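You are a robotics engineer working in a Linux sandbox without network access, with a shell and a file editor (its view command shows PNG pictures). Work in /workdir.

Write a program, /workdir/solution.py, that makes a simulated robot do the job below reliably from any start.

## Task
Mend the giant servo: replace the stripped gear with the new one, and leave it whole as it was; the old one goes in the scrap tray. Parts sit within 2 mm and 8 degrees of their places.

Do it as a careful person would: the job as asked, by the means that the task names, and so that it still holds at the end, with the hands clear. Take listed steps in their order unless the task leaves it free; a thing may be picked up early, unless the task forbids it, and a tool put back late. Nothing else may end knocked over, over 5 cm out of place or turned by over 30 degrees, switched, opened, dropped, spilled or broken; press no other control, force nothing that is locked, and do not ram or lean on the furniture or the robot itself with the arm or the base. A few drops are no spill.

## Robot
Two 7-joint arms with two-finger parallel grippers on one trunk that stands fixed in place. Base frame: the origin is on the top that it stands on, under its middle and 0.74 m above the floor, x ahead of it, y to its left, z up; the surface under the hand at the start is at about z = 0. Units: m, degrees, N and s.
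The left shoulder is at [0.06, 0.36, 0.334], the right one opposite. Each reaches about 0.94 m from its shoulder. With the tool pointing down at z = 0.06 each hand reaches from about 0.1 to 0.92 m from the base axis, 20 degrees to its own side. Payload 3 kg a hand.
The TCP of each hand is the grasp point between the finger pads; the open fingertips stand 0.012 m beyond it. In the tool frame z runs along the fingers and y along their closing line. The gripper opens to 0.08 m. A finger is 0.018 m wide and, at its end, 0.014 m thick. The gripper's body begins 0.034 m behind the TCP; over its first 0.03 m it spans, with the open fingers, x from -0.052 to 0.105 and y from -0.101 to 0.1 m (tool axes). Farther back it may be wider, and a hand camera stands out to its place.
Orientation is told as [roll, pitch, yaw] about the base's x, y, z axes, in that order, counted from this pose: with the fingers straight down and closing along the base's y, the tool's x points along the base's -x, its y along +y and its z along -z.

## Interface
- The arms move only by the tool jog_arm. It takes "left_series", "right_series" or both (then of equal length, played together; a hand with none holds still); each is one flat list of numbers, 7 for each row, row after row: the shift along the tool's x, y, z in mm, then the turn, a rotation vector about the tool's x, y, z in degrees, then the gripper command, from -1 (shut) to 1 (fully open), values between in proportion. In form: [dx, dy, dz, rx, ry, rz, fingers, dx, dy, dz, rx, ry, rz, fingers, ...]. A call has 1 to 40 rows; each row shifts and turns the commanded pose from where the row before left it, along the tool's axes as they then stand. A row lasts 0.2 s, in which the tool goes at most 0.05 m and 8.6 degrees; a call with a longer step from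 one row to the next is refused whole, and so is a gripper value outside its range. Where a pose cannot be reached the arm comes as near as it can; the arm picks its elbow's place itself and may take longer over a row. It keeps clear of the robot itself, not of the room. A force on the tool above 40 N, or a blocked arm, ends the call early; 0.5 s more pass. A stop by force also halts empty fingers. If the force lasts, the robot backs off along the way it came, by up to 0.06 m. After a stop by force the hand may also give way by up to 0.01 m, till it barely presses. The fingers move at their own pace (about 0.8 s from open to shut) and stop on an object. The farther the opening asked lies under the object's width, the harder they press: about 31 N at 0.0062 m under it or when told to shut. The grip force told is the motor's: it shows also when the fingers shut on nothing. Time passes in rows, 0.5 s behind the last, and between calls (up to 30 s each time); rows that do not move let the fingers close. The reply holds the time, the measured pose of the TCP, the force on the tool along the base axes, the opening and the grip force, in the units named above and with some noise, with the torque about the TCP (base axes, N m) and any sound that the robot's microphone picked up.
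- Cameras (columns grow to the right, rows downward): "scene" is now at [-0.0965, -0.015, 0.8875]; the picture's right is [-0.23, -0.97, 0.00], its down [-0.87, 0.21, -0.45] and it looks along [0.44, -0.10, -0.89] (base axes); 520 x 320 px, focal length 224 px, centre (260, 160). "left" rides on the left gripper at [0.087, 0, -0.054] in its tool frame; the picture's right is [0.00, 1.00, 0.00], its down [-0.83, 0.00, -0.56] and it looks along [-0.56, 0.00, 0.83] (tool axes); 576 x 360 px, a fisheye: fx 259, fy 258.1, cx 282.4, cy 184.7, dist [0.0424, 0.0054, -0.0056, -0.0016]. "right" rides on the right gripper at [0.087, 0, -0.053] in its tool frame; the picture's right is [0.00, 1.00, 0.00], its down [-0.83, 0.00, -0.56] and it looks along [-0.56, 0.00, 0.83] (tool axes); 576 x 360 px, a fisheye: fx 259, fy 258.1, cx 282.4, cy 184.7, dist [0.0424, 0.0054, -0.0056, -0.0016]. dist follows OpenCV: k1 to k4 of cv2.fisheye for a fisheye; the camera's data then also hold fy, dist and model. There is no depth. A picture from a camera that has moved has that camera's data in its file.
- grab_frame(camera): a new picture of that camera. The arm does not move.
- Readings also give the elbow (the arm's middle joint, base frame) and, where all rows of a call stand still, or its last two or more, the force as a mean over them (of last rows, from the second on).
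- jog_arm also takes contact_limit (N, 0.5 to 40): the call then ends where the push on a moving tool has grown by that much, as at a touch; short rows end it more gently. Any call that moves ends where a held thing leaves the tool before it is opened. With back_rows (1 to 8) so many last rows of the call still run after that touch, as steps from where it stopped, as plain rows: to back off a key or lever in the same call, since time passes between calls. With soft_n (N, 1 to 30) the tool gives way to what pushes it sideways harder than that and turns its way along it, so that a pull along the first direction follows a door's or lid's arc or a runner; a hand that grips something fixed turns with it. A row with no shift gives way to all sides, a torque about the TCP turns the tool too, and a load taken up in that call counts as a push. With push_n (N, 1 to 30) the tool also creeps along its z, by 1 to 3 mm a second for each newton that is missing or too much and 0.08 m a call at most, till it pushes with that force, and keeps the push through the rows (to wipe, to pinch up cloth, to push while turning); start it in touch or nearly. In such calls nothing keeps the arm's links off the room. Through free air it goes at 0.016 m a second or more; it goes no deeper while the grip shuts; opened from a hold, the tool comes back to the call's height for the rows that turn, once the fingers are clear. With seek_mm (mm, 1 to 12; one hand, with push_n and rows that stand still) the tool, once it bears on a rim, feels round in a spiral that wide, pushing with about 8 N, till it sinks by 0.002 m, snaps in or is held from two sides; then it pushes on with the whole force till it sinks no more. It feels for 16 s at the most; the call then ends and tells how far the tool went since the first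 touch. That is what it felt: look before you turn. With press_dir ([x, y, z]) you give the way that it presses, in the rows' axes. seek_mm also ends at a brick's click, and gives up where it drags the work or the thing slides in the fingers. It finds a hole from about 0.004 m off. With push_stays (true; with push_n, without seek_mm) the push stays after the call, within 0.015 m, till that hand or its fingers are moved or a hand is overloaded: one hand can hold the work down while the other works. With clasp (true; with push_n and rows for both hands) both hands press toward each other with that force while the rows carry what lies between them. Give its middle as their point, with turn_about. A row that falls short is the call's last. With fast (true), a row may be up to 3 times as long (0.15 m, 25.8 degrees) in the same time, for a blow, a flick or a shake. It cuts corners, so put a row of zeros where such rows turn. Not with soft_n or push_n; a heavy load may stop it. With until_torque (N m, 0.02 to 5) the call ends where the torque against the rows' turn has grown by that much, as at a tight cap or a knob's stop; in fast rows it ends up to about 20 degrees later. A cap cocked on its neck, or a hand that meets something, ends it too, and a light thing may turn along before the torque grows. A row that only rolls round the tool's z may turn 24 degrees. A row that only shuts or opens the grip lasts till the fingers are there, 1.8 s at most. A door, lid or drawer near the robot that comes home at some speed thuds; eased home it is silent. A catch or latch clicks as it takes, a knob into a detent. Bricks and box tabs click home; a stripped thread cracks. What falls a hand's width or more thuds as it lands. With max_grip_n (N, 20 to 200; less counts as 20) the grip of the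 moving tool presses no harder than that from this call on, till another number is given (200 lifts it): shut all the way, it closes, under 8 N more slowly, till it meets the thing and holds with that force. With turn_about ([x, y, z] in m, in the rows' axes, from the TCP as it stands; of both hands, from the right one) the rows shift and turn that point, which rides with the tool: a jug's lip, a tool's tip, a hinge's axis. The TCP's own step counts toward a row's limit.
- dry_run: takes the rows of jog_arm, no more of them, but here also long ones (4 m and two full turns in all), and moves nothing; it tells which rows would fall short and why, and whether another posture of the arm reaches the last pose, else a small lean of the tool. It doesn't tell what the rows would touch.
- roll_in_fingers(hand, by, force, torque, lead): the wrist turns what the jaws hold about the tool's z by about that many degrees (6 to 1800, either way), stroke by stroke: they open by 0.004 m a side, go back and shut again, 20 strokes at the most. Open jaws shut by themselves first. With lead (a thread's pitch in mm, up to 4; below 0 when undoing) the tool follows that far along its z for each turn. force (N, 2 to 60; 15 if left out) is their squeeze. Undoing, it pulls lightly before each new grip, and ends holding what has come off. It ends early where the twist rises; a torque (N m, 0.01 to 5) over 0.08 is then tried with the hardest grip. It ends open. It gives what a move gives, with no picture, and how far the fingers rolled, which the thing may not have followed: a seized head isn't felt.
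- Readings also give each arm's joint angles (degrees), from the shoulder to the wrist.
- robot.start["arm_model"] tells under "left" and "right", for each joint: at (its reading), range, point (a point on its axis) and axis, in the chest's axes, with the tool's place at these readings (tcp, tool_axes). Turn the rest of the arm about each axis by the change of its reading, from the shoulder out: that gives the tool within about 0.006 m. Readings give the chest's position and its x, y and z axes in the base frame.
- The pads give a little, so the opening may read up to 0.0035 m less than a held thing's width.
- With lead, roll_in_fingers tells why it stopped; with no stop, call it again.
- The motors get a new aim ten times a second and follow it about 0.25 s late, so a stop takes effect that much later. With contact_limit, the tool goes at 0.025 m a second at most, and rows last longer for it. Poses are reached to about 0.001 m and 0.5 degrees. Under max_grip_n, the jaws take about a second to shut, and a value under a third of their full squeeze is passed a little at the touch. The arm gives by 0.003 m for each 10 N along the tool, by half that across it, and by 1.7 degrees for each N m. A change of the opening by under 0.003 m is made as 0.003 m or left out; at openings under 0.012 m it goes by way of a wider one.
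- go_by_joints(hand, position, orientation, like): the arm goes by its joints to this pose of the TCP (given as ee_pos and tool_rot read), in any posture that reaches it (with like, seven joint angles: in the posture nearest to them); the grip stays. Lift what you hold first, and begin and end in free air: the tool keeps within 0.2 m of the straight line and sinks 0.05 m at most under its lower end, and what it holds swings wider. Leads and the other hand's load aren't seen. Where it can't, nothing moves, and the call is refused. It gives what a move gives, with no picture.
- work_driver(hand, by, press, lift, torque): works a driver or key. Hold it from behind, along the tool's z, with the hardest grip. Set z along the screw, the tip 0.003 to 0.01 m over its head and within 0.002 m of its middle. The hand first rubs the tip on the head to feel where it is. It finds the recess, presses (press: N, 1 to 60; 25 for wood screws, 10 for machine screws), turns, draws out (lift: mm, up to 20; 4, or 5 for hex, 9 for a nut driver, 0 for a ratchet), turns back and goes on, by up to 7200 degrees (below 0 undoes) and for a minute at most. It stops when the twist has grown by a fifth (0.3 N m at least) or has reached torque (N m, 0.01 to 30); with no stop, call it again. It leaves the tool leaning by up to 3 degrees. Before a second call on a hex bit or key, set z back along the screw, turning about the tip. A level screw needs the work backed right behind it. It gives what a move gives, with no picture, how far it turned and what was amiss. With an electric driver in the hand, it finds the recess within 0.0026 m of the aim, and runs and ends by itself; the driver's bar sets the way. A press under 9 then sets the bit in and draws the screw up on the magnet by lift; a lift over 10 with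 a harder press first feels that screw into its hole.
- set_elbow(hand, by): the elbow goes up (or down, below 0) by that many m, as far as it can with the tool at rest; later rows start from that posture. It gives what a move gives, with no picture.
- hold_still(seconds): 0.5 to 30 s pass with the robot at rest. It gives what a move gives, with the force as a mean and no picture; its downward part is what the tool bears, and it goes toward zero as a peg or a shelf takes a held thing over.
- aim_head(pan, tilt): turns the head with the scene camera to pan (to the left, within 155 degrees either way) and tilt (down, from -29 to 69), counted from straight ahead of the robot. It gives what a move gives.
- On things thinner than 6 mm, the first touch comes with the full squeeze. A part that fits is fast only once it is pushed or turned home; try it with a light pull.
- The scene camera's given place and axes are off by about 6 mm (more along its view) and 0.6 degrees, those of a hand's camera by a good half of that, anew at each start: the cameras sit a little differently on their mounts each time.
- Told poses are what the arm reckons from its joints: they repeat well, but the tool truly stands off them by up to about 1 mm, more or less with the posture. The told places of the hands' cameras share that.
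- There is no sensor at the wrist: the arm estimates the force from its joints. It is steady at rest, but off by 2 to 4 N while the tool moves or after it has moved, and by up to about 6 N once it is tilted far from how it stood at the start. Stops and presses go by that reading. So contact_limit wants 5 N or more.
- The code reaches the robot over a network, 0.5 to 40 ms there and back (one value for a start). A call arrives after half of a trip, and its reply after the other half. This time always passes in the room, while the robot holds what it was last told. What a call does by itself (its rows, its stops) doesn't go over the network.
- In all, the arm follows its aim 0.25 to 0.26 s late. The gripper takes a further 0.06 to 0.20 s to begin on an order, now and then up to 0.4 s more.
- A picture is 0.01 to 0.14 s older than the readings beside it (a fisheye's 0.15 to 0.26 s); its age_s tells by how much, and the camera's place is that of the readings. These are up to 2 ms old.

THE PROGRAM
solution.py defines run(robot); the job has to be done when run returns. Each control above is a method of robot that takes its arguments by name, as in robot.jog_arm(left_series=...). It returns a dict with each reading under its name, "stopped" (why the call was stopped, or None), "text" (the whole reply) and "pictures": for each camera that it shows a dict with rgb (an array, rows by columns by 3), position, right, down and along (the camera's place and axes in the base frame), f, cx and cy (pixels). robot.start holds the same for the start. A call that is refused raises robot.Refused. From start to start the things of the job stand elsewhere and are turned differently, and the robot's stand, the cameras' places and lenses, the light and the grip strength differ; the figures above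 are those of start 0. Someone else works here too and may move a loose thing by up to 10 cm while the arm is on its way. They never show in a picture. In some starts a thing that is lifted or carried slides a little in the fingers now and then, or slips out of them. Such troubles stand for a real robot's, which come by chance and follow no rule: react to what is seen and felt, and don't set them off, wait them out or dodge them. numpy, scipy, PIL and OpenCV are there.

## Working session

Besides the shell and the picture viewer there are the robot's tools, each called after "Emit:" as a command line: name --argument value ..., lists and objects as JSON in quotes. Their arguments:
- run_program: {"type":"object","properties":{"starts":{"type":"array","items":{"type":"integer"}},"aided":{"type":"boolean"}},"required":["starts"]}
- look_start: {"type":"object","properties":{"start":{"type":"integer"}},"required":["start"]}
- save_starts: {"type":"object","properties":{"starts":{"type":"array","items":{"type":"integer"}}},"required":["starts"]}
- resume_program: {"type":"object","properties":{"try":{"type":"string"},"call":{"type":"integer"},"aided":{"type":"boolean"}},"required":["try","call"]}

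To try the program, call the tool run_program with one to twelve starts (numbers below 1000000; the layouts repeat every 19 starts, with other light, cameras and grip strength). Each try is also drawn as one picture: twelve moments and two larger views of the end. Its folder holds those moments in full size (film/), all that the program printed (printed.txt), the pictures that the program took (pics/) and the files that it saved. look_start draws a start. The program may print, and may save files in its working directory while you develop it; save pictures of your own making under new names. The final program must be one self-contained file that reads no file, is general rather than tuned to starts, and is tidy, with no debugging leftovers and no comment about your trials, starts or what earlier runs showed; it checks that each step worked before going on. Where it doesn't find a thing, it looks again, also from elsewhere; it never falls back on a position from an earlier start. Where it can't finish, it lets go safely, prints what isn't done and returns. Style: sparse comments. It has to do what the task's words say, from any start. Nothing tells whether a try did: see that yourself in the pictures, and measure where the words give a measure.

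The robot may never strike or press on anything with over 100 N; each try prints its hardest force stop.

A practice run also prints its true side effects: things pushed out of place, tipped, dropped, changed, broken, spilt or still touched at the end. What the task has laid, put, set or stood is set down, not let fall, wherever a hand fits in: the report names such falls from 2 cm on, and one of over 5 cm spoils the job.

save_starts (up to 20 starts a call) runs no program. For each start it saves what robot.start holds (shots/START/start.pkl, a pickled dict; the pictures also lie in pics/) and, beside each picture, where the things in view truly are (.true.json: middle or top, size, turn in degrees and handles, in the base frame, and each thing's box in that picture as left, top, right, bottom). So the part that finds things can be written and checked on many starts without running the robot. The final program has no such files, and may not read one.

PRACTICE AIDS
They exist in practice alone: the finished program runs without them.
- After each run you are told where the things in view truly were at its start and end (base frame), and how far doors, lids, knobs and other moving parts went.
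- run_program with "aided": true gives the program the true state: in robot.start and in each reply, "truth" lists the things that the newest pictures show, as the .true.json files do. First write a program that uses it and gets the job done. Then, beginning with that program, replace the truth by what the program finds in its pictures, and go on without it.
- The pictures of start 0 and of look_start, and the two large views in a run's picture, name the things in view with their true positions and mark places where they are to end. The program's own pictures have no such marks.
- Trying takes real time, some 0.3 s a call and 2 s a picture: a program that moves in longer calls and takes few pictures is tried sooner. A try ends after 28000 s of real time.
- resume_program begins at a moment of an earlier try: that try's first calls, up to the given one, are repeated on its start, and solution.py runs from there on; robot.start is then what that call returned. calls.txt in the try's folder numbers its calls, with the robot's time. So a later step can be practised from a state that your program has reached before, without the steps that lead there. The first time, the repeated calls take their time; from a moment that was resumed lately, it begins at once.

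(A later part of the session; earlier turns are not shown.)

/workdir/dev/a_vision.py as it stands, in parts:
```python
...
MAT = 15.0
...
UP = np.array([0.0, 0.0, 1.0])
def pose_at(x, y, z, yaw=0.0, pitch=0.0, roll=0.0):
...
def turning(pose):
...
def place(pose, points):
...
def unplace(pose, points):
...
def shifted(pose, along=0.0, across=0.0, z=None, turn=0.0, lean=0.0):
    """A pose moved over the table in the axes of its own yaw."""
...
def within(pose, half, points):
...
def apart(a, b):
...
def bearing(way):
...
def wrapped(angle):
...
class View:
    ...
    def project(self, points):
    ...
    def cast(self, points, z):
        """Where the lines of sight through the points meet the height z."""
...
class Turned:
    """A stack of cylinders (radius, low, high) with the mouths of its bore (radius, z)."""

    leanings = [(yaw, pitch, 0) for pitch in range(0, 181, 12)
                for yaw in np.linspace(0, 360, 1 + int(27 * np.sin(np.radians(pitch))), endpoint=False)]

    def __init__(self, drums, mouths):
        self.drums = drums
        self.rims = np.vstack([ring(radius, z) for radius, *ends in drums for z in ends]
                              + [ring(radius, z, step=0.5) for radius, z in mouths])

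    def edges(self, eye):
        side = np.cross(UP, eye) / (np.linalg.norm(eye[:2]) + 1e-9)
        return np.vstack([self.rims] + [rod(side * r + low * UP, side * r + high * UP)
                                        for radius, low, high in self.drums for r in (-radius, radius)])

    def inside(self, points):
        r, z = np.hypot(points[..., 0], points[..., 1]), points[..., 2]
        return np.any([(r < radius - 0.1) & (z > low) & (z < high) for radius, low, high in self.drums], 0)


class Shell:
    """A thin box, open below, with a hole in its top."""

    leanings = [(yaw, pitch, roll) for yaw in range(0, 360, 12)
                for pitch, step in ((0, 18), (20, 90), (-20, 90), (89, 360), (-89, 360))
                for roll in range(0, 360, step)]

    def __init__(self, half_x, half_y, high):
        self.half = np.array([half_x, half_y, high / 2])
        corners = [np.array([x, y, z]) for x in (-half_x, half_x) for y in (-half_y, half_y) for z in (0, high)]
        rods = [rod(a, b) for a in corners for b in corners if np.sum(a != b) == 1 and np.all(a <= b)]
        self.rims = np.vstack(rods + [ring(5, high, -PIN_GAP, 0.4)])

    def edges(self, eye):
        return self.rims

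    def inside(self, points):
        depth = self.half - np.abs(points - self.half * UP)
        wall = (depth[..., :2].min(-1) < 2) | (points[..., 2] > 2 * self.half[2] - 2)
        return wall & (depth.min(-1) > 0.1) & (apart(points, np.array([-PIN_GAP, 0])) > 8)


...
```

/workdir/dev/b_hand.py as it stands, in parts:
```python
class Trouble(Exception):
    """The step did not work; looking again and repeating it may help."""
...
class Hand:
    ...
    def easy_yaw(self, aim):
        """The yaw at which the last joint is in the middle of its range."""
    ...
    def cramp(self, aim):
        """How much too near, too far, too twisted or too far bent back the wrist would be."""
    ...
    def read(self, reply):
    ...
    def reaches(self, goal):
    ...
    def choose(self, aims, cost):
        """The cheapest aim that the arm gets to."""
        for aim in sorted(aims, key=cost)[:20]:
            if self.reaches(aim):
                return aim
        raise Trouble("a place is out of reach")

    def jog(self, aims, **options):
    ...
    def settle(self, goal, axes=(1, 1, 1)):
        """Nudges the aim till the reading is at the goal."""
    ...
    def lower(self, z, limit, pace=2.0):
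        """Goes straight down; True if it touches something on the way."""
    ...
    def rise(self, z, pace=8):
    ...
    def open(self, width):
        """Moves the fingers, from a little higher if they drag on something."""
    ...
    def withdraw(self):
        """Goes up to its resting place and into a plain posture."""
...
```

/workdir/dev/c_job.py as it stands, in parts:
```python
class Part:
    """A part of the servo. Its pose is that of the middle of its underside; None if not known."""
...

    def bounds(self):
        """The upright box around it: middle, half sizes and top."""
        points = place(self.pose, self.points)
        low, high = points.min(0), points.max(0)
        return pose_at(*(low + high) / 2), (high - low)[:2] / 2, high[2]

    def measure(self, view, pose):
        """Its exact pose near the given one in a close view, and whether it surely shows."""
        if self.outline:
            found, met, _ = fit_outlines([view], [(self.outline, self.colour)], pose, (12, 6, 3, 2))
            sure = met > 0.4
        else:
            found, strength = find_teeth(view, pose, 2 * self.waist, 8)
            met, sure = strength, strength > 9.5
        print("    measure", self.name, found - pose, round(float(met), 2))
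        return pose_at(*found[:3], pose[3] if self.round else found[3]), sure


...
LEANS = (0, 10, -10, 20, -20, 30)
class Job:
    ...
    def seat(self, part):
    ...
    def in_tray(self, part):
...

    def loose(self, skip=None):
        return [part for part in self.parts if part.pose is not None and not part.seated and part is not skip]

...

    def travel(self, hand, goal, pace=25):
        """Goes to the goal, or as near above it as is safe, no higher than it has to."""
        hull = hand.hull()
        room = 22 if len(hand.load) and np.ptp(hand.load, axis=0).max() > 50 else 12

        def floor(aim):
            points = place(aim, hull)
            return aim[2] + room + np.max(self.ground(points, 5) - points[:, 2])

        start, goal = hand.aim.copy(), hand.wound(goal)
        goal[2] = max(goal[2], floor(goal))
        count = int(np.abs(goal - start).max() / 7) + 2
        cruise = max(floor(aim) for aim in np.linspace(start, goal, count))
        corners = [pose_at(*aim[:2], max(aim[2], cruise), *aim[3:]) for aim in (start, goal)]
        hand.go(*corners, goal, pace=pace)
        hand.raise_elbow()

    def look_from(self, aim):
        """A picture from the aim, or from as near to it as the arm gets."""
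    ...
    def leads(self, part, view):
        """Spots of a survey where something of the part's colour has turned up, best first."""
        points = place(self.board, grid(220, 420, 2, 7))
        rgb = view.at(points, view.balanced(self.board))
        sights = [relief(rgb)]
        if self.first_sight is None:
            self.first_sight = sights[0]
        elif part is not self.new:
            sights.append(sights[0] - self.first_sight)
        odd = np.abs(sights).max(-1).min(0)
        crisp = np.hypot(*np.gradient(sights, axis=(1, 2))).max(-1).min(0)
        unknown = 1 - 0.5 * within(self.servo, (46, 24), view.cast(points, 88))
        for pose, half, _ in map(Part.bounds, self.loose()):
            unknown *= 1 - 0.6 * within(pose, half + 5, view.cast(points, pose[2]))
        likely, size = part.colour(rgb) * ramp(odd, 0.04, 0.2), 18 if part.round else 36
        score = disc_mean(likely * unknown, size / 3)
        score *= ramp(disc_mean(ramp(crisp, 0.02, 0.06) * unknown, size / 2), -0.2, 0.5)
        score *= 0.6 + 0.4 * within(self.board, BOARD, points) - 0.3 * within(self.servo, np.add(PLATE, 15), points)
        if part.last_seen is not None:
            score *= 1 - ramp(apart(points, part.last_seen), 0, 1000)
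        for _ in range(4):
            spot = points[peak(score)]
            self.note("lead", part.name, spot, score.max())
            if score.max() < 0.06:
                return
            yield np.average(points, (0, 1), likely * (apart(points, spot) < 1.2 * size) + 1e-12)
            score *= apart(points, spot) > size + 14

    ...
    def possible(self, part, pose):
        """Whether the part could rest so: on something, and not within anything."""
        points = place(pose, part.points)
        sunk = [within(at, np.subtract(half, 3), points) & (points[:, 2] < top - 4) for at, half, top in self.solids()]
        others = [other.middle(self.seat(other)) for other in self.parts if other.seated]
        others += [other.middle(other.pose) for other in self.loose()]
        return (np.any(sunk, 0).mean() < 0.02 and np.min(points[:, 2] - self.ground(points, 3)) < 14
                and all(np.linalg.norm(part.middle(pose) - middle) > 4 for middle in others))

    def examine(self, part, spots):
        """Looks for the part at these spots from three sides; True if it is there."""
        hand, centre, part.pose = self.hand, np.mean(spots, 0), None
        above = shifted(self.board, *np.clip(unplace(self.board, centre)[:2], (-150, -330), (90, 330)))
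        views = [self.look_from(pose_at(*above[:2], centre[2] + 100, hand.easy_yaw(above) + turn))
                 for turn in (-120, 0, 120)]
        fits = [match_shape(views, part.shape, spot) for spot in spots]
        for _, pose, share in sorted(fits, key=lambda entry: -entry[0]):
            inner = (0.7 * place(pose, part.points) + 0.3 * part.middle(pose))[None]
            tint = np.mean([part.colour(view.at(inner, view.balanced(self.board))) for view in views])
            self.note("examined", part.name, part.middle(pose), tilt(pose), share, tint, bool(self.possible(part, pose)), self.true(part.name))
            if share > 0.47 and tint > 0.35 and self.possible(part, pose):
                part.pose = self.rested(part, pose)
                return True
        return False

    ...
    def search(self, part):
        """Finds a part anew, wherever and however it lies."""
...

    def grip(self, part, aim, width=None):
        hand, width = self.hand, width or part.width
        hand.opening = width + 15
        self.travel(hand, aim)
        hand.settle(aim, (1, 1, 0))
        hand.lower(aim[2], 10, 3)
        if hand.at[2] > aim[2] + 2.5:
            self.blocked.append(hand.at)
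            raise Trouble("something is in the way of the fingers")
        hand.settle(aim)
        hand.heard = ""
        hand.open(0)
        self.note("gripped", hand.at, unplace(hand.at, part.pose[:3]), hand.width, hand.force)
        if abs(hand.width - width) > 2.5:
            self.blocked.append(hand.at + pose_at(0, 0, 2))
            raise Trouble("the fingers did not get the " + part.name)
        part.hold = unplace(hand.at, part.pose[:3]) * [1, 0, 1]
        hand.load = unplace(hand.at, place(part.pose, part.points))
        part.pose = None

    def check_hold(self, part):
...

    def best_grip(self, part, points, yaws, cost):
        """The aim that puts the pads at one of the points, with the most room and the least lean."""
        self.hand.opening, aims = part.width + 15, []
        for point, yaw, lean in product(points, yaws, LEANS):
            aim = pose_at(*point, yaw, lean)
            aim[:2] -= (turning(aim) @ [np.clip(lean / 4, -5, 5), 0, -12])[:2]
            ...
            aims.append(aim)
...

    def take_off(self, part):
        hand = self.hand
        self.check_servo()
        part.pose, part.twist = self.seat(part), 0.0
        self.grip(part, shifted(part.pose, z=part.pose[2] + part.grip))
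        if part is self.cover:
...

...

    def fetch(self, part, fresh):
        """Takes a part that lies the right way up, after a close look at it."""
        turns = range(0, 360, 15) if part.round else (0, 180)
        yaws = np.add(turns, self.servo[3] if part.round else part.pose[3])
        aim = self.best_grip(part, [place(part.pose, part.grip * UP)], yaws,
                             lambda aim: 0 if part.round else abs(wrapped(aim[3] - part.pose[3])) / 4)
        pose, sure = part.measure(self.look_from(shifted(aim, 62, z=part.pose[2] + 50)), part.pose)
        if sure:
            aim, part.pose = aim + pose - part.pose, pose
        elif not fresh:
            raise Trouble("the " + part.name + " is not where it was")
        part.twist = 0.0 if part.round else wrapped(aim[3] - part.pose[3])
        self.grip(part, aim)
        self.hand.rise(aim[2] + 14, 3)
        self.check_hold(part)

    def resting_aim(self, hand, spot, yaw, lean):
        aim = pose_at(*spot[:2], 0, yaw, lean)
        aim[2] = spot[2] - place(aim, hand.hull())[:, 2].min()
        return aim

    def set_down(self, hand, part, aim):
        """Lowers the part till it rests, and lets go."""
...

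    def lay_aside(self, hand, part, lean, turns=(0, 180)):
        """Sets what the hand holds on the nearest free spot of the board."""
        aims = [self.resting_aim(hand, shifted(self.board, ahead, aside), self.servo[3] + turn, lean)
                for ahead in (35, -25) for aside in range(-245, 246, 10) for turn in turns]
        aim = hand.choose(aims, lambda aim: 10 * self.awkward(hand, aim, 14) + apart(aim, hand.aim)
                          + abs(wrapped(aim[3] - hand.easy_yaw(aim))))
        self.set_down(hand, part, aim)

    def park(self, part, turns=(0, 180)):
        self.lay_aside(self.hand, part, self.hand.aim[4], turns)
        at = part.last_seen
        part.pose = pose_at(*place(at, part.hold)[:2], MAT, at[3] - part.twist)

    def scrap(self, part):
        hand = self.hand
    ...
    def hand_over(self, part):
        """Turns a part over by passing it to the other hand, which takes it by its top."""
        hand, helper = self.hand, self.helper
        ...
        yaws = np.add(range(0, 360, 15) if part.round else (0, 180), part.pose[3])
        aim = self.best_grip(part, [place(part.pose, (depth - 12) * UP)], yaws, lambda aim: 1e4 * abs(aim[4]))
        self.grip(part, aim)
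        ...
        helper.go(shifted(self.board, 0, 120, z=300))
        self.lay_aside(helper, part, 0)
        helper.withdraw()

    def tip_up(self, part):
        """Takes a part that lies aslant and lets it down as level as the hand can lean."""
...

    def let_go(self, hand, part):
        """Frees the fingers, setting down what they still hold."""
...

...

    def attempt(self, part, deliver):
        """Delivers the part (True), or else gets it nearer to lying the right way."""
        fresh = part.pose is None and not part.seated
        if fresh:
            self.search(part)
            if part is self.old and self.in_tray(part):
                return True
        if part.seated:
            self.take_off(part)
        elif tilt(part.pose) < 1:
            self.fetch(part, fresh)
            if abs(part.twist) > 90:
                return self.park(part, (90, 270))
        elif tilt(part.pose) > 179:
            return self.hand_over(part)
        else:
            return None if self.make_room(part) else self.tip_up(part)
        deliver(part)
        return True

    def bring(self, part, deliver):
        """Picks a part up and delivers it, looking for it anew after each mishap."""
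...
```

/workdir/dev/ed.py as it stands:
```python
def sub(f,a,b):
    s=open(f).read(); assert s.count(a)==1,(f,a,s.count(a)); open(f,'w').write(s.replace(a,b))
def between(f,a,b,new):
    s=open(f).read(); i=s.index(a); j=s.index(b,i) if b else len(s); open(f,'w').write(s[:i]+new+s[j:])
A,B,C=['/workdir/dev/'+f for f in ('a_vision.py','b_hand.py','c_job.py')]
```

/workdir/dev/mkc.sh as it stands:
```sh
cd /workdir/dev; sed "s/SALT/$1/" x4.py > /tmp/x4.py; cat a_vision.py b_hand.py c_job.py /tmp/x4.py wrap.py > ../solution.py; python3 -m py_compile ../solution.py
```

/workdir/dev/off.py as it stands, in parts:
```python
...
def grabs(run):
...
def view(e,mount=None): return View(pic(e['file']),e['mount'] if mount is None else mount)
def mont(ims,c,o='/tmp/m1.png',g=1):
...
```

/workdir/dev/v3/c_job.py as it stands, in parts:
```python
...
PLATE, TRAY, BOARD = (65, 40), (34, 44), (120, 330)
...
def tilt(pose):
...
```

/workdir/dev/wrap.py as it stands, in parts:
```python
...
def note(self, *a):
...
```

```bash
cd /workdir; for s in 22 24 25 27; do python3 dev/rc.py runs/031_start$s | grep -v "^   D " | cut -c1-140 | head -24; done
```

```text
== runs/031_start22
   CHAOS 38 [223.8 41. 132.6 89.6 0. -0.2]
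   [40] SLIP wheel chaos [223.8 41. 132.5 89.6 0. -0.2]
   [52] examined wheel [223.52 40.37 108.37] 0.194 0.931 1.0 True [225. 41. 108. -90. 0.]
   CHAOS 96 [294.6 -88.2 117.5 89.8 0.1 0.2]
   [98] SLIP output gear chaos [294.8 -88.5 117.5 89.8 0.1 0.2]
   [110] examined output gear [293.17 -88.37 26.51] 0.494 0.752 1.0 True [295. -88. 26. -90. 0.]
   CHAOS 154 [ 302.4 -189.1 92.5 0.4 -0.1 0.1]
   [156] SLIP stripped gear chaos [ 302.3 -189.1 92.7 0.4 0. 0. ]
   X[194] t=298.9 ["right hand out of reach, approached as far as the arm can: row 6 (row 6: the arm would meet the robot's body; short by 0
   X[195] t=299.6 ["right hand out of reach, approached as far as the arm can: row 1 (row 1: the arm would meet the robot's body; short by 0
   [195] SLIP brass gear a place is out of reach [230.5 285.4 118.1 90. 0.1 -0.2]
   [218] examined brass gear [232.13 252.08 21.59] 2.034 0.825 0.776 True [234. 252. 20. -89. 0.]
   X[220] t=335.9 ["right hand out of reach, approached as far as the arm can: row 16 (row 16: the arm would meet the robot's body; short by
   X[221] t=336.7 ["right hand out of reach, approached as far as the arm can: row 1 (row 1: the arm would meet the robot's body; short by 0
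   [221] SLIP brass gear a place is out of reach [232.5 304.8 72.8 111.1 0. 0.2]
   [239] examined brass gear [232.37 251.78 20.67] 3.279 0.848 0.805 True [234. 252. 20. -89. 0.]
   X[241] t=370.5 ["right hand out of reach, approached as far as the arm can: row 16 (row 16: the arm would meet the robot's body; short by
   X[242] t=371.2 ["right hand out of reach, approached as far as the arm can: row 1 (row 1: the arm would meet the robot's body; short by 0
   [242] SLIP brass gear a place is out of reach [233.1 306.2 72.2 110.9 0.1 0. ]
   [263] examined brass gear [232.5 251.77 20.89] 2.366 0.849 0.724 True [234. 252. 20. -89. 0.]
   X[265] t=408.4 ["right hand out of reach, approached as far as the arm can: row 16 (row 16: the arm would meet the robot's body; short by
   X[266] t=409.2 ["right hand out of reach, approached as far as the arm can: row 1 (row 1: the arm would meet the robot's body; short by 0
   [266] SLIP brass gear a place is out of reach [233.2 304.5 71.9 110.9 -0.1 -0.1]
== runs/031_start24
   CHAOS 77 [275.7 110.5 126.1 90.1 -0.1 0.1]
   [79] SLIP cover chaos [275.5 110.7 126.5 90. -0.1 0.1]
   [96] examined cover [275.67 110.66 83.4 ] 1.362 0.889 0.933 False [275. 110. 84. -90. 0.]
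   [96] examined cover [301.27 84.83 24.74] 88.726 0.62 0.332 False [275. 110. 84. -90. 0.]
   [96] examined cover [271.53 111.59 94.07] 33.686 0.437 0.945 True [275. 110. 84. -90. 0.]
   [96] examined cover [278.95 107.51 34.92] 102.887 0.437 0.521 False [275. 110. 84. -90. 0.]
   [102] examined cover [275.72 110.84 83.54] 0.889 0.831 0.931 False [275. 110. 84. -90. 0.]
   [102] examined cover [275.63 110.77 83.77] 179.275 0.7 0.966 False [275. 110. 84. -90. 0.]
   [108] examined cover [ 363.72 -142.09 9.19] 108.477 0.514 0.0 False [275. 110. 84. -90. 0.]
   [108] examined cover [ 362.87 -141.47 6.55] 108.551 0.512 0.0 False [275. 110. 84. -90. 0.]
   [118] examined cover [275.97 110.68 83.4 ] 1.087 0.886 0.936 False [275. 110. 84. -90. 0.]
   [118] examined cover [275.86 110.69 83.5 ] 0.86 0.885 0.936 False [275. 110. 84. -90. 0.]
   [118] examined cover [300.7 130.07 21.22] 89.408 0.577 0.333 False [275. 110. 84. -90. 0.]
   [118] examined cover [274.45 71.45 94. ] 13.904 0.43 0.541 True [275. 110. 84. -90. 0.]
   [124] examined cover [275.51 110.41 83.37] 0.445 0.878 0.947 False [275. 110. 84. -90. 0.]
   [124] examined cover [275.51 110.42 83.36] 0.598 0.877 0.947 False [275. 110. 84. -90. 0.]
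   [124] examined cover [275.12 132.1 61.1 ] 91.827 0.606 0.833 False [275. 110. 84. -90. 0.]
   [124] examined cover [278.52 158.73 15.03] 91.165 0.497 0.211 False [275. 110. 84. -90. 0.]
   [134] examined cover [ 379.72 -299.78 3.29] 103.872 0.566 0.94 True [275. 110. 84. -90. 0.]
   [135] tip [ 378.7 -295.4 32.9 -77.3 -20. 0. ] 83.8
   [148] SLIP cover the fingers did not get the cover [ 378.8 -295.7 32.9 -77.1 -20. 0. ]
   X[160] t=441.5 ['the right forearm leant on something, up to 24 N', 'stopped in row 17 (right hand): the arm was blocked (forearm on some
   X[161] t=443.3 ['the right forearm leant on something, up to 41 N', 'stopped in row 3 (right hand): the arm was blocked (forearm on somet
== runs/031_start25
   CHAOS 87 [347.3 11. 116. 89.8 0. -0.1]
   [89] SLIP output gear chaos [347.1 11.1 116.3 89.8 0. -0.1]
   [101] examined output gear [347.49 10.58 26.25] 0.696 0.75 0.997 True [347. 12. 26. -90. 0.]
   CHAOS 195 [296. 66.9 115. 89.9 -0.1 0.1]
   [197] SLIP brass gear chaos [295.8 66.8 115.9 89.9 -0.1 0.1]
   [209] examined brass gear [336.36 47.31 20.38] 1.658 0.829 0.958 True [336. 48. 20. -82. 0.]
   CHAOS 220 [296.6 90. 117.9 104.9 -10.3 0. ]
   [222] SLIP brass gear chaos [295.7 90. 117.3 104.9 -10. 0. ]
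   [234] examined brass gear [321.93 88.65 24.83] 136.566 0.939 0.882 True [322. 90. 24. -73. 137.]
   [235] tip [328.2 88.7 42.9 0.5 10. 0. ] 146.5
   [241] SLIP brass gear the fingers did not get the brass gear [329.2 88.9 44.4 0.4 10. 0.2]
   [253] examined brass gear [322.27 88.3 23.7 ] 137.285 0.9 0.886 True [322. 89. 24. -72. 138.]
   [254] tip [328.5 88.3 42.8 0.2 10. 0. ] 147.2
   [262] SLIP brass gear the fingers did not get the brass gear [328.9 88.2 44.7 0.2 10. 0.2]
   [274] examined brass gear [323. 88.06 23.8 ] 139.177 1.005 0.889 True [323. 89. 23. -72. 139.]
   [275] tip [329.2 88.0 42.5 -0.2 10. 0. ] 149.1
   [282] SLIP brass gear the fingers did not get the brass gear [329.8 87.7 43.8 -0.4 10.1 0.2]
   [294] examined brass gear [323.35 88.43 23.36] 139.592 0.99 0.913 True [323. 89. 23. -74. 140.]
   [295] tip [329.5 88.4 42.4 0.4 10. 0. ] 149.5
   [301] SLIP brass gear the fingers did not get the brass gear [330.6 88.6 43.4 0.5 10. 0.2]
   [313] examined brass gear [324.54 89.65 23.4 ] 142.197 0.999 0.919 True [324. 90. 23. -71. 142.]
   [314] tip [ 325.4 89.6 38. -180.6 -20. 0. ] 17.8
   X[323] t=534.5 ['stopped in row 1 (right hand): the force on the tool passed its limit at 40 N (the readings are from after the stop); th
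== runs/031_start27
   CHAOS 96 [287.4 269.2 97.1 89.7 -0.1 0. ]
   [98] SLIP brass gear chaos [287.3 269. 96.8 89.7 -0.1 0. ]
   [112] examined brass gear [287.93 269.19 21.22] 4.035 0.831 0.855 True [287. 271. 20. -90. 0.]
   [124] SLIP brass gear the fingers did not get the brass gear [287.1 269.7 27.9 89.9 0.2 0.1]
   [138] examined brass gear [277.62 205.82 20.89] 2.619 0.824 0.839 True [277. 207. 20. -81. 0.]
   CHAOS 152 [312.2 237.5 72.7 165.2 -9.7 0. ]
   [154] SLIP brass gear chaos [312. 237. 72.8 165. -9.8 0.1]
   [169] examined brass gear [313.52 236.02 21.12] 3.107 0.797 0.843 True [ 312. 238. 20. -157. 0.]
   [206] examined stripped gear [ 355.15 -142.57 25.08] 3.423 0.816 0.915 True [ 355. -141. 24. -180. 0.]
   CHAOS 286 [289.3 125.2 147.7 89.8 -0.2 0.1]
   [288] SLIP cover chaos [289.6 125.5 147.8 89.8 -0.2 0.1]
   [300] examined cover [369.63 82.25 29.23] 177.288 0.866 0.939 True [370. 84. 29. -81. 180.]
   [303] SLIP cover something is in the way of the fingers [369.9 82.7 54.6 98.5 -0.3 0.8]
   [316] examined cover [369.88 82.46 29.02] 177.039 0.833 0.937 True [370. 84. 29. -81. 180.]
   [321] SLIP cover something is in the way of the fingers [370.6 83. 54.6 98.4 -0.3 0.8]
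   [333] examined cover [369.86 82.27 29.35] 177.622 0.872 0.94 True [370. 84. 29. -81. 180.]
   [339] SLIP cover something is in the way of the fingers [370.4 81.7 55.5 98.5 -0.1 0.1]
   [352] examined cover [369.56 82.34 29.68] 177.667 0.84 0.939 True [370. 84. 29. -81. 180.]
   [358] SLIP cover something is in the way of the fingers [370.6 82.8 55.2 98.6 -0.2 0.5]
   [371] examined cover [369.59 82.39 29.87] 177.923 0.835 0.94 True [370. 84. 29. -81. 180.]
   [374] SLIP cover something is in the way of the fingers [370.4 83.1 55.3 98.7 -0.1 0.4]
   [386] examined cover [369.73 82.18 29.14] 177.607 0.826 0.937 True [370. 84. 29. -81. 180.]
   [389] SLIP cover something is in the way of the fingers [370.1 83. 54.5 98.7 -0.5 0.6]
```

```bash
cd /workdir; grep -h "examined cover" runs/0{25,26,27,29,31}_*/dev.txt | sed -E 's/ +/ /g' | awk -F']' '{print $3}' | awk '$2>0.64{print int($1), $2}' | tr '\n' ';'; echo; grep -E "gripped|\] tip|SLIP|X\[" runs/031_start25/dev.txt | sed -E 's/ +/ /g' | sed -n '/\[235\]/,$p' | cut -c1-160 | head -32; python3 - <<'E'
exec(open('/workdir/dev/off.py').read())
G=grabs('runs/031_start25')
es=[e for e in G if 229<=e['n']<=234]
ims=[]
for e in es:
    v=view(e);u=v.project(np.array([322,90,24.])).astype(int)
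    ims.append(cv2.resize(v.rgb[max(u[1]-60,0):u[1]+60,u[0]-70:u[0]+70],None,fx=3,fy=3,interpolation=cv2.INTER_CUBIC))
mont(ims,3,g=0.7)
E
```

```text
98 0.658;177 0.893;0 1.158;89 1.025;0 1.262;0 1.266;1 0.889;0 0.831;179 0.7;1 0.886;0 0.885;0 0.878;0 0.877;0 1.181;177 0.866;177 0.833;177 0.872;177 0.84;177 0.835;177 0.826;177 0.836;177 0.861;177 0.827;177 0.832;177 0.855;177 0.835;177 0.837;
[235] tip [328.27 88.71 42.91 0.53 10. 0. ] 146.566
[241] gripped [329.2 88.9 44.4 0.4 10. 0.2] [ -0.99 -0.25 -16.47] 0.0 [ 0. -0.8 3.9]
[241] SLIP brass gear the fingers did not get the brass gear [329.2 88.9 44.4 0.4 10. 0.2]
[254] tip [328.59 88.32 42.85 0.21 10. 0. ] 147.285
[262] gripped [328.9 88.2 44.7 0.2 10. 0.2] [ -0.34 0.06 -16.71] 0.0 [-1.3 -2.6 5.4]
[262] SLIP brass gear the fingers did not get the brass gear [328.9 88.2 44.7 0.2 10. 0.2]
[275] tip [329.26 88.04 42.55 -0.23 10. 0. ] 149.177
[282] gripped [329.8 87.7 43.8 -0.4 10.1 0.2] [ -0.72 0.27 -16.12] 0.0 [-0.7 -0.6 2.5]
[282] SLIP brass gear the fingers did not get the brass gear [329.8 87.7 43.8 -0.4 10.1 0.2]
[295] tip [329.59 88.48 42.44 0.44 10. 0. ] 149.592
[301] gripped [330.6 88.6 43.4 0.5 10. 0.2] [ -1.27 -0.16 -15.9 ] 0.0 [ 2.7 -2.6 2.3]
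[301] SLIP brass gear the fingers did not get the brass gear [330.6 88.6 43.4 0.5 10. 0.2]
[314] tip [ 325.47 89.64 38. -180.68 -20. 0. ] 17.803
 X[323] t=534.5 ['stopped in row 1 (right hand): the force on the tool passed its limit at 40 N (the readings are from after the stop); the commanded pose is no
[325] gripped [326. 87.8 41. 179.1 -20.2 0.5] [ -6.09 -1.95 -12. ] 0.0 [-1.3 0.1 0.5]
[325] SLIP brass gear the fingers did not get the brass gear [326. 87.8 41. 179.1 -20.2 0.5]
[342] SLIP brass gear something is in the way of the fingers [328.8 101.5 39.3 180. -0.2 0. ]
[357] SLIP brass gear something is in the way of the fingers [328.5 100.6 39.3 180.2 -0.2 -0.2]
[372] SLIP brass gear something is in the way of the fingers [328.5 100.9 39.5 180.1 -0.3 -0.2]
[390] SLIP brass gear something is in the way of the fingers [328.5 101.2 43. 149.9 -0.2 0.1]
[407] SLIP brass gear something is in the way of the fingers [328.5 101.4 39.3 180. -0.3 -0.1]
[425] SLIP brass gear something is in the way of the fingers [328.5 100.6 43.4 150.1 -0.3 -0.2]
[441] SLIP brass gear something is in the way of the fingers [328.9 101.5 43. 209.9 -0.1 -0.4]
```

View /tmp/m1.png

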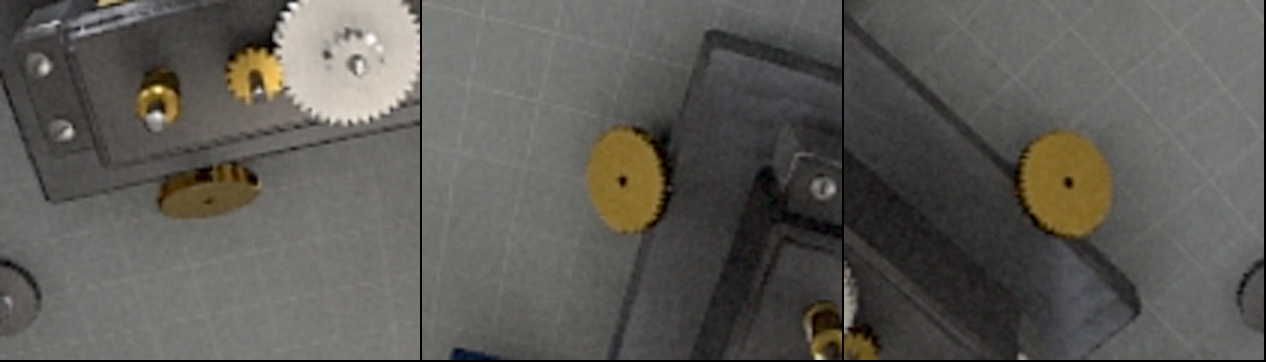

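```bash
cd /workdir/dev; python3 - <<'E'
from ed import *
sub(A,'''    leanings = [(yaw, pitch, 0) for pitch''','''    least_share = 0.47
    leanings = [(yaw, pitch, 0) for pitch''')
sub(A,'''    leanings = [(yaw, pitch, roll) for yaw''','''    least_share = 0.63
    leanings = [(yaw, pitch, roll) for yaw''')
sub(C,'share > 0.47 and','share > part.shape.least_share and')
between(C,'    def bounds(self):','    def measure(','''    def bounds(self, pose):
        """The upright box around it: middle, half sizes and top."""
        points = place(pose, self.points)
        low, high = points.min(0), points.max(0)
        return pose_at(*(low + high) / 2), (high - low)[:2] / 2, high[2]

''')
between(C,'    def loose(','    def travel(','''    def placed(self, skip=None):
        """The parts whose places are known, with their poses."""
        return [(part, self.seat(part) if part.seated else part.pose) for part in self.parts
                if part is not skip and (part.seated or part.pose is not None)]

    def solids(self):
        return [(self.board, BOARD, MAT), (self.servo, PLATE, 27), (self.servo, (37, 18), 74)]

    def ground(self, margin, skip=None):
        """Gives the height of what stands at any points, with a slope for all beyond the board."""
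        blocks = [*self.solids(), (self.servo, (49, 16), 58), (self.servo, (23, 4), 91), *self.fixtures]
        blocks += [part.bounds(pose) for part, pose in self.placed(skip)]

        def height(points):
            x, y, _ = unplace(self.board, points).T
            tops = [np.clip(3 * np.maximum(x - BOARD[0] - 10, np.abs(y) - BOARD[1] - 30), 0, 280)]
            tops += [top * within(pose, np.add(half, margin), points) for pose, half, top in blocks]
            if self.tray is not None:
                hollow = within(self.tray, np.subtract(TRAY, margin), points)
                tops.append((38 - 19 * hollow) * within(self.tray, np.add(TRAY, margin), points))
            return np.max(tops, 0)

        return height

    def awkwardness(self, hand, margin=4, skip=None):
        """Gives a cost of aims that is zero where the hand is within reach and clear of everything."""
        hull, ground = hand.hull(), self.ground(margin, skip)

        def cost(aim):
            points = place(aim, hull)
            clash = np.clip(ground(points) - points[:, 2], 0, 30).sum()
            clash += 30 * np.sum(apart(points, hand.shoulder * [1, -1, 1]) < 100 + margin)
            repeats = sum(apart(aim, old) < 25 and aim[2] < old[2] and abs(wrapped(aim[3] - old[3])) < 25
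                          for old in self.blocked)
            return clash + 20 * hand.cramp(aim) + 100 * repeats

        return cost

''')
sub(C,'''        hull = hand.hull()
        room''','''        hull, ground = hand.hull(), self.ground(5)
        room''')
sub(C,'np.max(self.ground(points, 5) - points[:, 2])','np.max(ground(points) - points[:, 2])')
sub(C,'''        unknown = 1 - 0.5 * within(self.servo, (46, 24), view.cast(points, 88))
        for pose, half, _ in map(Part.bounds, self.loose()):
            unknown *= 1 - 0.6 * within(pose, half + 5, view.cast(points, pose[2]))
''','''        known = [(shifted(self.servo, z=88), np.array([41, 19]), 0)]
        known += [other.bounds(pose) for other, pose in self.placed()]
        unknown = 1 - 0.6 * np.any([within(pose, half + 5, view.cast(points, pose[2])) for pose, half, _ in known], 0)
''')
between(C,"        others = [other.middle(self.seat","    def examine(",'''        twins = [np.linalg.norm(part.middle(pose) - other.middle(at)) < 4
                 for other, at in self.placed() if other.round == part.round]
        return np.any(sunk, 0).mean() < 0.02 and np.min(points[:, 2] - self.ground(3)(points)) < 14 and not any(twins)

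''')
sub(C,'''        hand.lower(aim[2], 10, 3)
        if hand.at[2] > aim[2] + 2.5:''','''        touched = hand.lower(aim[2], 10, 3)
        if hand.at[2] > aim[2] + 2.5:''')
sub(C,'''        hand.settle(aim)
        hand.heard = ""
        hand.open(0)''','''        hand.settle(aim, (1, 1, not touched))
        hand.heard = ""
        hand.open(0)''')
sub(C,'''    def grip(self, part, aim, width=None):
        hand, width = self.hand, width or part.width
''','''    def grip(self, part, aim, width, slack=2.5):
        hand = self.hand
''')
sub(C,'''        if abs(hand.width - width) > 2.5:
            self.blocked''','''        if not width - slack < hand.width < width + 2.5:
            self.blocked''')
between(C,'    def best_grip(','    def take_off(','''    def best_grip(self, part, width, points, yaws, extra, leans=LEANS):
        """The aim that puts the pads at one of the points with most room and least lean; its awkwardness."""
        self.hand.opening, aims = width + 15, []
        awkward = self.awkwardness(self.hand, skip=part)
        for point, yaw, lean in product(points, yaws, leans):
            aim = pose_at(*point, yaw, lean)
            aim[:2] -= (turning(aim) @ [np.clip(lean / 4, -5, 5), 0, -12])[:2]
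            aim[2] -= (turning(aim) @ [9 * np.sign(lean), 0, -12])[2] + 12
            aims.append(aim)
        aim = self.hand.choose(aims, lambda aim: awkward(aim) + extra(aim) + aim[4] ** 2 / 10
                               + abs(wrapped(aim[3] - self.servo[3])) / 20)
        return (None, np.inf) if aim is None else (aim, awkward(aim))

''')
sub(B,'''        """The cheapest aim that the arm gets to."""
        for aim in sorted(aims, key=cost)[:20]:
            if self.reaches(aim):
                return aim
        raise Trouble("a place is out of reach")
''','''        """The cheapest aim that the arm gets to, or None."""
        return next(filter(self.reaches, sorted(aims, key=cost)[:20]), None)
''')
sub(C,'self.grip(part, shifted(part.pose, z=part.pose[2] + part.grip))','self.grip(part, shifted(part.pose, z=part.pose[2] + part.grip), part.width)')
between(C,'    def fetch(','    def resting_aim(','''    def fetch(self, part, fresh):
        """Takes a part that lies the right way up, after a close look; False if there is no room."""
        turns = range(0, 360, 15) if part.round else (0, 180)
        yaws = np.add(turns, self.servo[3] if part.round else part.pose[3])
        aim, awkward = self.best_grip(part, part.width, [place(part.pose, part.grip * UP)], yaws,
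                                      lambda aim: 0 if part.round else abs(wrapped(aim[3] - part.pose[3])) / 4)
        if awkward > 150:
            return False
        close, sure = shifted(aim, 62, z=part.pose[2] + 50), False
        if self.hand.reaches(close):
            pose, sure = part.measure(self.look_from(close), part.pose)
        if sure:
            aim, part.pose = aim + pose - part.pose, pose
        elif not fresh:
            raise Trouble("the " + part.name + " is not where it was")
        part.twist = 0.0 if part.round else wrapped(aim[3] - part.pose[3])
        self.grip(part, aim, part.width)
        self.hand.rise(aim[2] + 14, 3)
        self.check_hold(part)
        return True

''')
sub(C,'''        self.travel(hand, aim)
        holding = hand.width''','''        if aim is None:
            raise Trouble("the place for the " + part.name + " is out of reach")
        self.travel(hand, aim)
        holding = hand.width''')
between(C,'    def lay_aside(','    def park(','''    def lay_aside(self, hand, part, lean, turns=(0, 180)):
        """Sets what the hand holds on the nearest spot of the board with room to take it again."""
        awkward, later = self.awkwardness(hand, 14), self.awkwardness(self.hand)
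        aims = [self.resting_aim(hand, shifted(self.board, ahead, aside), self.servo[3] + turn, lean)
                for ahead in (35, 5, -25) for aside in range(-245, 246, 10) for turn in turns]

        def cost(aim):
            plain = pose_at(*aim[:2], MAT + part.grip, self.servo[3])
            return (10 * awkward(aim) + later(plain) + later(shifted(plain, 62, z=160))
                    + apart(aim, hand.aim) + abs(wrapped(aim[3] - hand.easy_yaw(aim))))

        self.set_down(hand, part, hand.choose(aims, cost))

''')
sub(C,'''        """Turns a part over by passing it to the other hand, which takes it by its top."""''','''        """Turns a part over by passing it to the other hand; False if there is no room to take it."""''')
between(C,"        aim = self.best_grip(part, [place(part.pose, (depth - 12)","        hand.rise(aim[2] + 14, 3)\n        self.travel(hand, pose_at(450",'''        aim, awkward = self.best_grip(part, part.width, [place(part.pose, (depth - 12) * UP)], yaws, lambda aim: 0, [0])
        if awkward > 50:
            return False
        self.grip(part, aim, part.width)
''')
sub(C,'''        self.lay_aside(helper, part, 0)
        helper.withdraw()
''','''        self.lay_aside(helper, part, 0)
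        helper.withdraw()
        return True
''')
between(C,'    def tip_up(','    def let_go(','''    def relay(self, part):
        """Takes a part in any way there is room for, and lays it free and as level as the hand can."""
        axes, heights = turning(part.pose), place(part.pose, part.points)[:, 2]
        point = place(part.pose, part.waist * UP)
        point[2] = max(heights.min() + 13.5, heights.max() - 20, point[2] + 5 * part.round)
        up = axes[:, 2] * (1 if tilt(part.pose) < 140 else -1)
        if not part.round:
            slope = np.abs(axes[2, :2])
            sides = [(axes[:, k], (73, part.width)[k]) for k in (0, 1) if slope[k] < slope.min() + 0.2]
        else:
            ways = np.radians(bearing(up) + (np.arange(0, 180, 30) if up[2] > 0.85 else np.array([90])))
            sides = [(np.array([np.cos(way), np.sin(way), 0]), part.width) for way in ways]

        def level_lean(aim):
            ahead, _, high = up @ turning(pose_at(*aim[:4]))
            return aim[4] + np.degrees(np.arctan2(-ahead, high))

        def extra(aim):
            lean = level_lean(aim)
            return 3 * max(lean - 60, -10 - lean, 0) + 6 * np.linalg.norm(aim[:3] - point)

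        options = []
        for side, width in sides:
            points = [point + lift * UP + slide * np.cross(side, UP) for lift in (0, 3) for slide in (0, -5, 5)]
            aim, awkward = self.best_grip(part, width, points, bearing(side) + np.array([-90, 90]), extra)
            if aim is not None:
                options.append((awkward + extra(aim), aim, width))
        if not options:
            raise Trouble("the " + part.name + " is out of reach")
        _, aim, width = min(options, key=lambda option: option[0])
        self.note("tip", aim, level_lean(aim), _)
        self.grip(part, aim, width, width - 4)
        self.hand.rise(aim[2] + 14, 3)
        lean = np.clip(level_lean(aim), -10, 60)
        self.lay_aside(self.hand, part, lean, (90, 270) if width > part.width and lean < 31 else (0, 180))

    def make_room(self, part):
        """Parks elsewhere a part that was in the way of the fingers; True if there is one."""
        if any(apart(old, part.pose) < 30 for old in self.blocked):
            for other, pose in self.placed(part):
                middle, half, _ = other.bounds(pose)
                near = within(middle, half + 12, place(part.pose, part.points)).any()
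                if near and not other.seated and tilt(pose) < 1 and other is not self.old:
                    self.bring(other, self.park)
                    part.pose = None
                    return True
        return False

''')
between(C,'    def attempt(','    def bring(','''    def attempt(self, part, deliver):
        """Delivers the part (True), or else gets it nearer to lying free and the right way."""
        fresh = part.pose is None and not part.seated
        if fresh:
            self.search(part)
            if part is self.old and self.in_tray(part):
                return True
        if part.seated:
            self.take_off(part)
        elif not (tilt(part.pose) < 1 and self.fetch(part, fresh)):
            if not (tilt(part.pose) > 179 and self.hand_over(part) or self.make_room(part)):
                self.relay(part)
            return False
        if abs(part.twist) > 90:
            self.park(part, (90, 270))
            return False
        deliver(part)
        return True

''')
E
grep -n "self.awkward\b\|self.awkward(\|\.loose(\|self.ground(" c_job.py; sh mkc.sh 2
```

```text
100:        hull, ground = hand.hull(), self.ground(margin, skip)
114:        hull, ground = hand.hull(), self.ground(5)
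243:        return np.any(sunk, 0).mean() < 0.02 and np.min(points[:, 2] - self.ground(3)(points)) < 14 and not any(twins)
```

Emit:
run_program --starts '[22,24,25,27,28,29]' --aided true

```text
start 22: the program ran to its end; ended at 430 s after 293 calls; force stops 0; side effects: none; picture: runs/032_start22/film.png
truly, at the start (base frame, m): new gear middle [0.205, -0.09, 0.03], turned -90.0 degrees; gear cover middle [0.225, 0.06, 0.083], turned -90.0 degrees; servo wheel middle [0.225, 0.041, 0.107], turned -90.0 degrees; scrap tray top [0.305, -0.19, 0.019], turned -90.0 degrees; giant servo leaflet middle [0.54, 0.023, 0.133], turned -87.0 degrees; scrap tray middle [0.305, -0.19, 0.026], turned -90.0 degrees; club t-shirt middle [0.394, -0.415, 0.035], its own corners (two of the hem, then the upper outer ends) [[0.313, -0.411, 0.002], [0.389, -0.392, 0.001], [0.41, -0.513, 0.001], [0.333, -0.342, 0.003]], the middle of its top edge [0.485, -0.468, 0.002], 17% lying open
truly, at the end (base frame, m): new gear middle [0.225, 0.079, 0.079], turned -90.0 degrees; gear cover middle [0.225, 0.06, 0.083], turned -90.0 degrees; servo wheel middle [0.224, 0.041, 0.107], turned -90.0 degrees; stripped gear middle [0.305, -0.191, 0.024], turned -180.0 degrees; scrap tray top [0.305, -0.19, 0.019], turned -90.0 degrees; scrap tray middle [0.305, -0.19, 0.026], turned -90.0 degrees; club t-shirt middle [0.394, -0.415, 0.035], its own corners (two of the hem, then the upper outer ends) [[0.313, -0.411, 0.002], [0.389, -0.392, 0.001], [0.41, -0.513, 0.001], [0.333, -0.342, 0.003]], the middle of its top edge [0.485, -0.468, 0.002], 17% lying open; giant servo leaflet middle [0.54, 0.023, 0.133], turned -87.0 degrees; giant servo middle [0.225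, 0.06, 0.054], turned -90.0 degrees; servo board middle [0.265, 0.06, 0.015], turned -90.0 degrees; spares box leaflet middle [0.864, 0.62, 0.273], turned -90.0 degrees
Done

start 24: the program ran to its end; ended at 459 s after 311 calls; force stops 0; side effects: none; picture: runs/032_start24/film.png
truly, at the start (base frame, m): new gear middle [0.255, -0.04, 0.03], turned -90.0 degrees; gear cover middle [0.275, 0.11, 0.083], turned -90.0 degrees; servo wheel middle [0.275, 0.091, 0.107], turned -90.0 degrees; scrap tray top [0.355, -0.14, 0.019], turned -90.0 degrees; giant servo leaflet middle [0.57, 0.045, 0.133], turned -89.0 degrees; servo board middle [0.315, 0.11, 0.015], turned -90.0 degrees; giant servo middle [0.275, 0.11, 0.054], turned -90.0 degrees; scrap tray middle [0.355, -0.14, 0.026], turned -90.0 degrees; club t-shirt middle [0.444, -0.365, 0.035], its own corners (two of the hem, then the upper outer ends) [[0.363, -0.36, 0.002], [0.439, -0.342, 0.001], [0.46, -0.463, 0.001], [0.383, -0.292, 0.003]], the middle of its top edge [0.536, -0.418, 0.002], 17% lying open; carbon arm middle [0.659, -0.585, 0.213], turned -176.0 degrees
truly, at the end (base frame, m): new gear middle [0.275, 0.129, 0.079], turned -90.0 degrees; gear cover middle [0.275, 0.11, 0.083], turned -90.0 degrees; servo wheel middle [0.275, 0.091, 0.107], turned -90.0 degrees; stripped gear middle [0.349, -0.129, 0.024], turned 130.0 degrees; scrap tray top [0.355, -0.14, 0.019], turned -90.0 degrees; scrap tray middle [0.355, -0.14, 0.026], turned -90.0 degrees; giant servo leaflet middle [0.57, 0.045, 0.133], turned -89.0 degrees; giant servo middle [0.275, 0.11, 0.054], turned -90.0 degrees; club t-shirt middle [0.444, -0.365, 0.035], its own corners (two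 of the hem, then the upper outer ends) [[0.363, -0.36, 0.002], [0.439, -0.342, 0.001], [0.46, -0.463, 0.001], [0.383, -0.292, 0.003]], the middle of its top edge [0.536, -0.418, 0.002], 17% lying open; servo board middle [0.315, 0.11, 0.015], turned -90.0 degrees; spares box leaflet middle [0.914, 0.67, 0.273], turned -90.0 degrees
Done

start 25: the program ran to its end; ended at 677 s after 433 calls; force stops 0; side effects: none; picture: runs/032_start25/film.png
truly, at the start (base frame, m): new gear middle [0.255, -0.04, 0.03], turned -90.0 degrees; output gear middle [0.275, 0.091, 0.096], turned -90.0 degrees; gear cover middle [0.275, 0.11, 0.083], turned -90.0 degrees; servo wheel middle [0.275, 0.091, 0.107], turned -90.0 degrees; scrap tray top [0.355, -0.14, 0.019], turned -90.0 degrees; giant servo leaflet middle [0.574, 0.086, 0.133], turned -83.0 degrees; scrap tray middle [0.355, -0.14, 0.026], turned -90.0 degrees; club t-shirt middle [0.444, -0.365, 0.035], its own corners (two of the hem, then the upper outer ends) [[0.363, -0.36, 0.002], [0.439, -0.342, 0.001], [0.46, -0.463, 0.001], [0.383, -0.292, 0.003]], the middle of its top edge [0.536, -0.418, 0.002], 17% lying open; servo board middle [0.315, 0.11, 0.015], turned -90.0 degrees; giant servo middle [0.275, 0.11, 0.054], turned -90.0 degrees
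truly, at the end (base frame, m): new gear middle [0.275, 0.128, 0.079], turned -91.0 degrees; output gear middle [0.275, 0.09, 0.096], turned -90.0 degrees; gear cover middle [0.275, 0.11, 0.083], turned -90.0 degrees; servo wheel middle [0.275, 0.09, 0.107], turned -90.0 degrees; stripped gear middle [0.355, -0.142, 0.024], turned 180.0 degrees; scrap tray top [0.355, -0.14, 0.019], turned -90.0 degrees; scrap tray middle [0.355, -0.14, 0.026], turned -90.0 degrees; club t-shirt middle [0.444, -0.365, 0.035], its own corners (two of the hem, then the upper outer ends) [[0.363, -0.36, 0.002], [0.439, -0.342, 0.001], [0.46, -0.463, 0.001], [0.383, -0.292, 0.003]], the middle of its top edge [0.536, -0.418, 0.002], 17% lying open; giant servo middle [0.275, 0.11, 0.054], turned -90.0 degrees; giant servo leaflet middle [0.574, 0.086, 0.133], turned -83.0 degrees; servo board middle [0.315, 0.11, 0.015], turned -90.0 degrees; spares box leaflet middle [0.914, 0.67, 0.273], turned -90.0 degrees
Done

start 27: the program ran to its end; ended at 652 s after 406 calls; force stops 0; side effects: none; picture: runs/032_start27/film.png
truly, at the start (base frame, m): new gear middle [0.255, -0.04, 0.03], turned -90.0 degrees; gear cover middle [0.275, 0.11, 0.083], turned -90.0 degrees; servo wheel middle [0.275, 0.091, 0.107], turned -90.0 degrees; scrap tray top [0.355, -0.14, 0.019], turned -90.0 degrees; giant servo leaflet middle [0.581, 0.144, 0.133], turned -98.0 degrees; scrap tray middle [0.355, -0.14, 0.026], turned -90.0 degrees; giant servo middle [0.275, 0.11, 0.054], turned -90.0 degrees; servo board middle [0.315, 0.11, 0.015], turned -90.0 degrees; club t-shirt middle [0.444, -0.365, 0.035], its own corners (two of the hem, then the upper outer ends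) [[0.363, -0.36, 0.002], [0.439, -0.342, 0.001], [0.46, -0.463, 0.001], [0.383, -0.292, 0.003]], the middle of its top edge [0.536, -0.418, 0.002], 17% lying open
truly, at the end (base frame, m): new gear middle [0.274, 0.128, 0.079], turned -91.0 degrees; gear cover middle [0.275, 0.109, 0.083], turned -89.0 degrees; servo wheel middle [0.275, 0.09, 0.107], turned -90.0 degrees; stripped gear middle [0.355, -0.143, 0.024], turned 180.0 degrees; scrap tray top [0.355, -0.14, 0.019], turned -90.0 degrees; scrap tray middle [0.355, -0.14, 0.026], turned -90.0 degrees; club t-shirt middle [0.444, -0.365, 0.035], its own corners (two of the hem, then the upper outer ends) [[0.363, -0.36, 0.002], [0.439, -0.342, 0.001], [0.46, -0.463, 0.001], [0.383, -0.292, 0.003]], the middle of its top edge [0.536, -0.418, 0.002], 17% lying open; giant servo middle [0.275, 0.109, 0.054], turned -90.0 degrees; servo board middle [0.315, 0.11, 0.015], turned -90.0 degrees; giant servo leaflet middle [0.581, 0.144, 0.133], turned -98.0 degrees; spares box leaflet middle [0.914, 0.67, 0.273], turned -90.0 degrees
Done

start 28: the program ran to its end; ended at 579 s after 393 calls; force stops 0; side effects: none; picture: runs/032_start28/film.png
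truly, at the start (base frame, m): new gear middle [0.255, -0.04, 0.03], turned -90.0 degrees; gear cover middle [0.275, 0.11, 0.083], turned -90.0 degrees; servo wheel middle [0.275, 0.091, 0.107], turned -90.0 degrees; scrap tray top [0.355, -0.14, 0.019], turned -90.0 degrees; giant servo leaflet middle [0.585, 0.213, 0.133], turned -82.0 degrees; scrap tray middle [0.355, -0.14, 0.026], turned -90.0 degrees; club t-shirt middle [0.444, -0.365, 0.035], its own corners (two of the hem, then the upper outer ends) [[0.363, -0.361, 0.002], [0.439, -0.342, 0.001], [0.46, -0.463, 0.001], [0.383, -0.292, 0.003]], the middle of its top edge [0.535, -0.418, 0.002], 17% lying open
truly, at the end (base frame, m): output gear middle [0.275, 0.091, 0.096], turned -35.0 degrees; gear cover middle [0.275, 0.11, 0.083], turned -90.0 degrees; servo wheel middle [0.275, 0.091, 0.107], turned -105.0 degrees; stripped gear middle [0.357, -0.143, 0.024], turned -180.0 degrees; scrap tray top [0.355, -0.14, 0.019], turned -90.0 degrees; scrap tray middle [0.355, -0.14, 0.026], turned -90.0 degrees; club t-shirt middle [0.444, -0.365, 0.035], its own corners (two of the hem, then the upper outer ends) [[0.363, -0.361, 0.002], [0.439, -0.342, 0.001], [0.46, -0.463, 0.001], [0.383, -0.292, 0.003]], the middle of its top edge [0.535, -0.418, 0.002], 17% lying open; giant servo middle [0.275, 0.11, 0.054], turned -90.0 degrees; servo board middle [0.315, 0.11, 0.015], turned -90.0 degrees; giant servo leaflet middle [0.585, 0.213, 0.133], turned -82.0 degrees; spares box leaflet middle [0.914, 0.67, 0.273], turned -90.0 degrees
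Done

start 29: the program ran to its end; ended at 1189 s after 666 calls; force stops 0; side effects: none; picture: runs/032_start29/film.png
truly, at the start (base frame, m): new gear middle [0.255, -0.04, 0.03], turned -90.0 degrees; gear cover middle [0.275, 0.11, 0.083], turned -90.0 degrees; servo wheel middle [0.275, 0.091, 0.107], turned -90.0 degrees; scrap tray top [0.355, -0.14, 0.019], turned -90.0 degrees; giant servo leaflet middle [0.58, 0.191, 0.133], turned -82.0 degrees; giant servo middle [0.275, 0.11, 0.054], turned -90.0 degrees; servo board middle [0.315, 0.11, 0.015], turned -90.0 degrees; scrap tray middle [0.355, -0.14, 0.026], turned -90.0 degrees; club t-shirt middle [0.444, -0.365, 0.035], its own corners (two of the hem, then the upper outer ends) [[0.363, -0.36, 0.002], [0.439, -0.342, 0.001], [0.46, -0.463, 0.001], [0.383, -0.292, 0.003]], the middle of its top edge [0.536, -0.418, 0.002], 17% lying open
truly, at the end (base frame, m): new gear middle [0.275, 0.13, 0.079], turned -90.0 degrees; gear cover middle [0.275, 0.11, 0.083], turned -90.0 degrees; servo wheel middle [0.275, 0.092, 0.107], turned -75.0 degrees; stripped gear middle [0.352, -0.14, 0.024], turned -180.0 degrees; scrap tray top [0.355, -0.14, 0.019], turned -90.0 degrees; scrap tray middle [0.355, -0.14, 0.026], turned -90.0 degrees; club t-shirt middle [0.444, -0.365, 0.035], its own corners (two of the hem, then the upper outer ends) [[0.363, -0.36, 0.002], [0.439, -0.342, 0.001], [0.46, -0.463, 0.001], [0.383, -0.292, 0.003]], the middle of its top edge [0.536, -0.418, 0.002], 17% lying open; giant servo middle [0.275, 0.11, 0.054], turned -90.0 degrees; servo board middle [0.315, 0.11, 0.015], turned -90.0 degrees; giant servo leaflet middle [0.583, 0.189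, 0.133], turned -82.0 degrees; spares box leaflet middle [0.914, 0.67, 0.273], turned -90.0 degrees
Done
```

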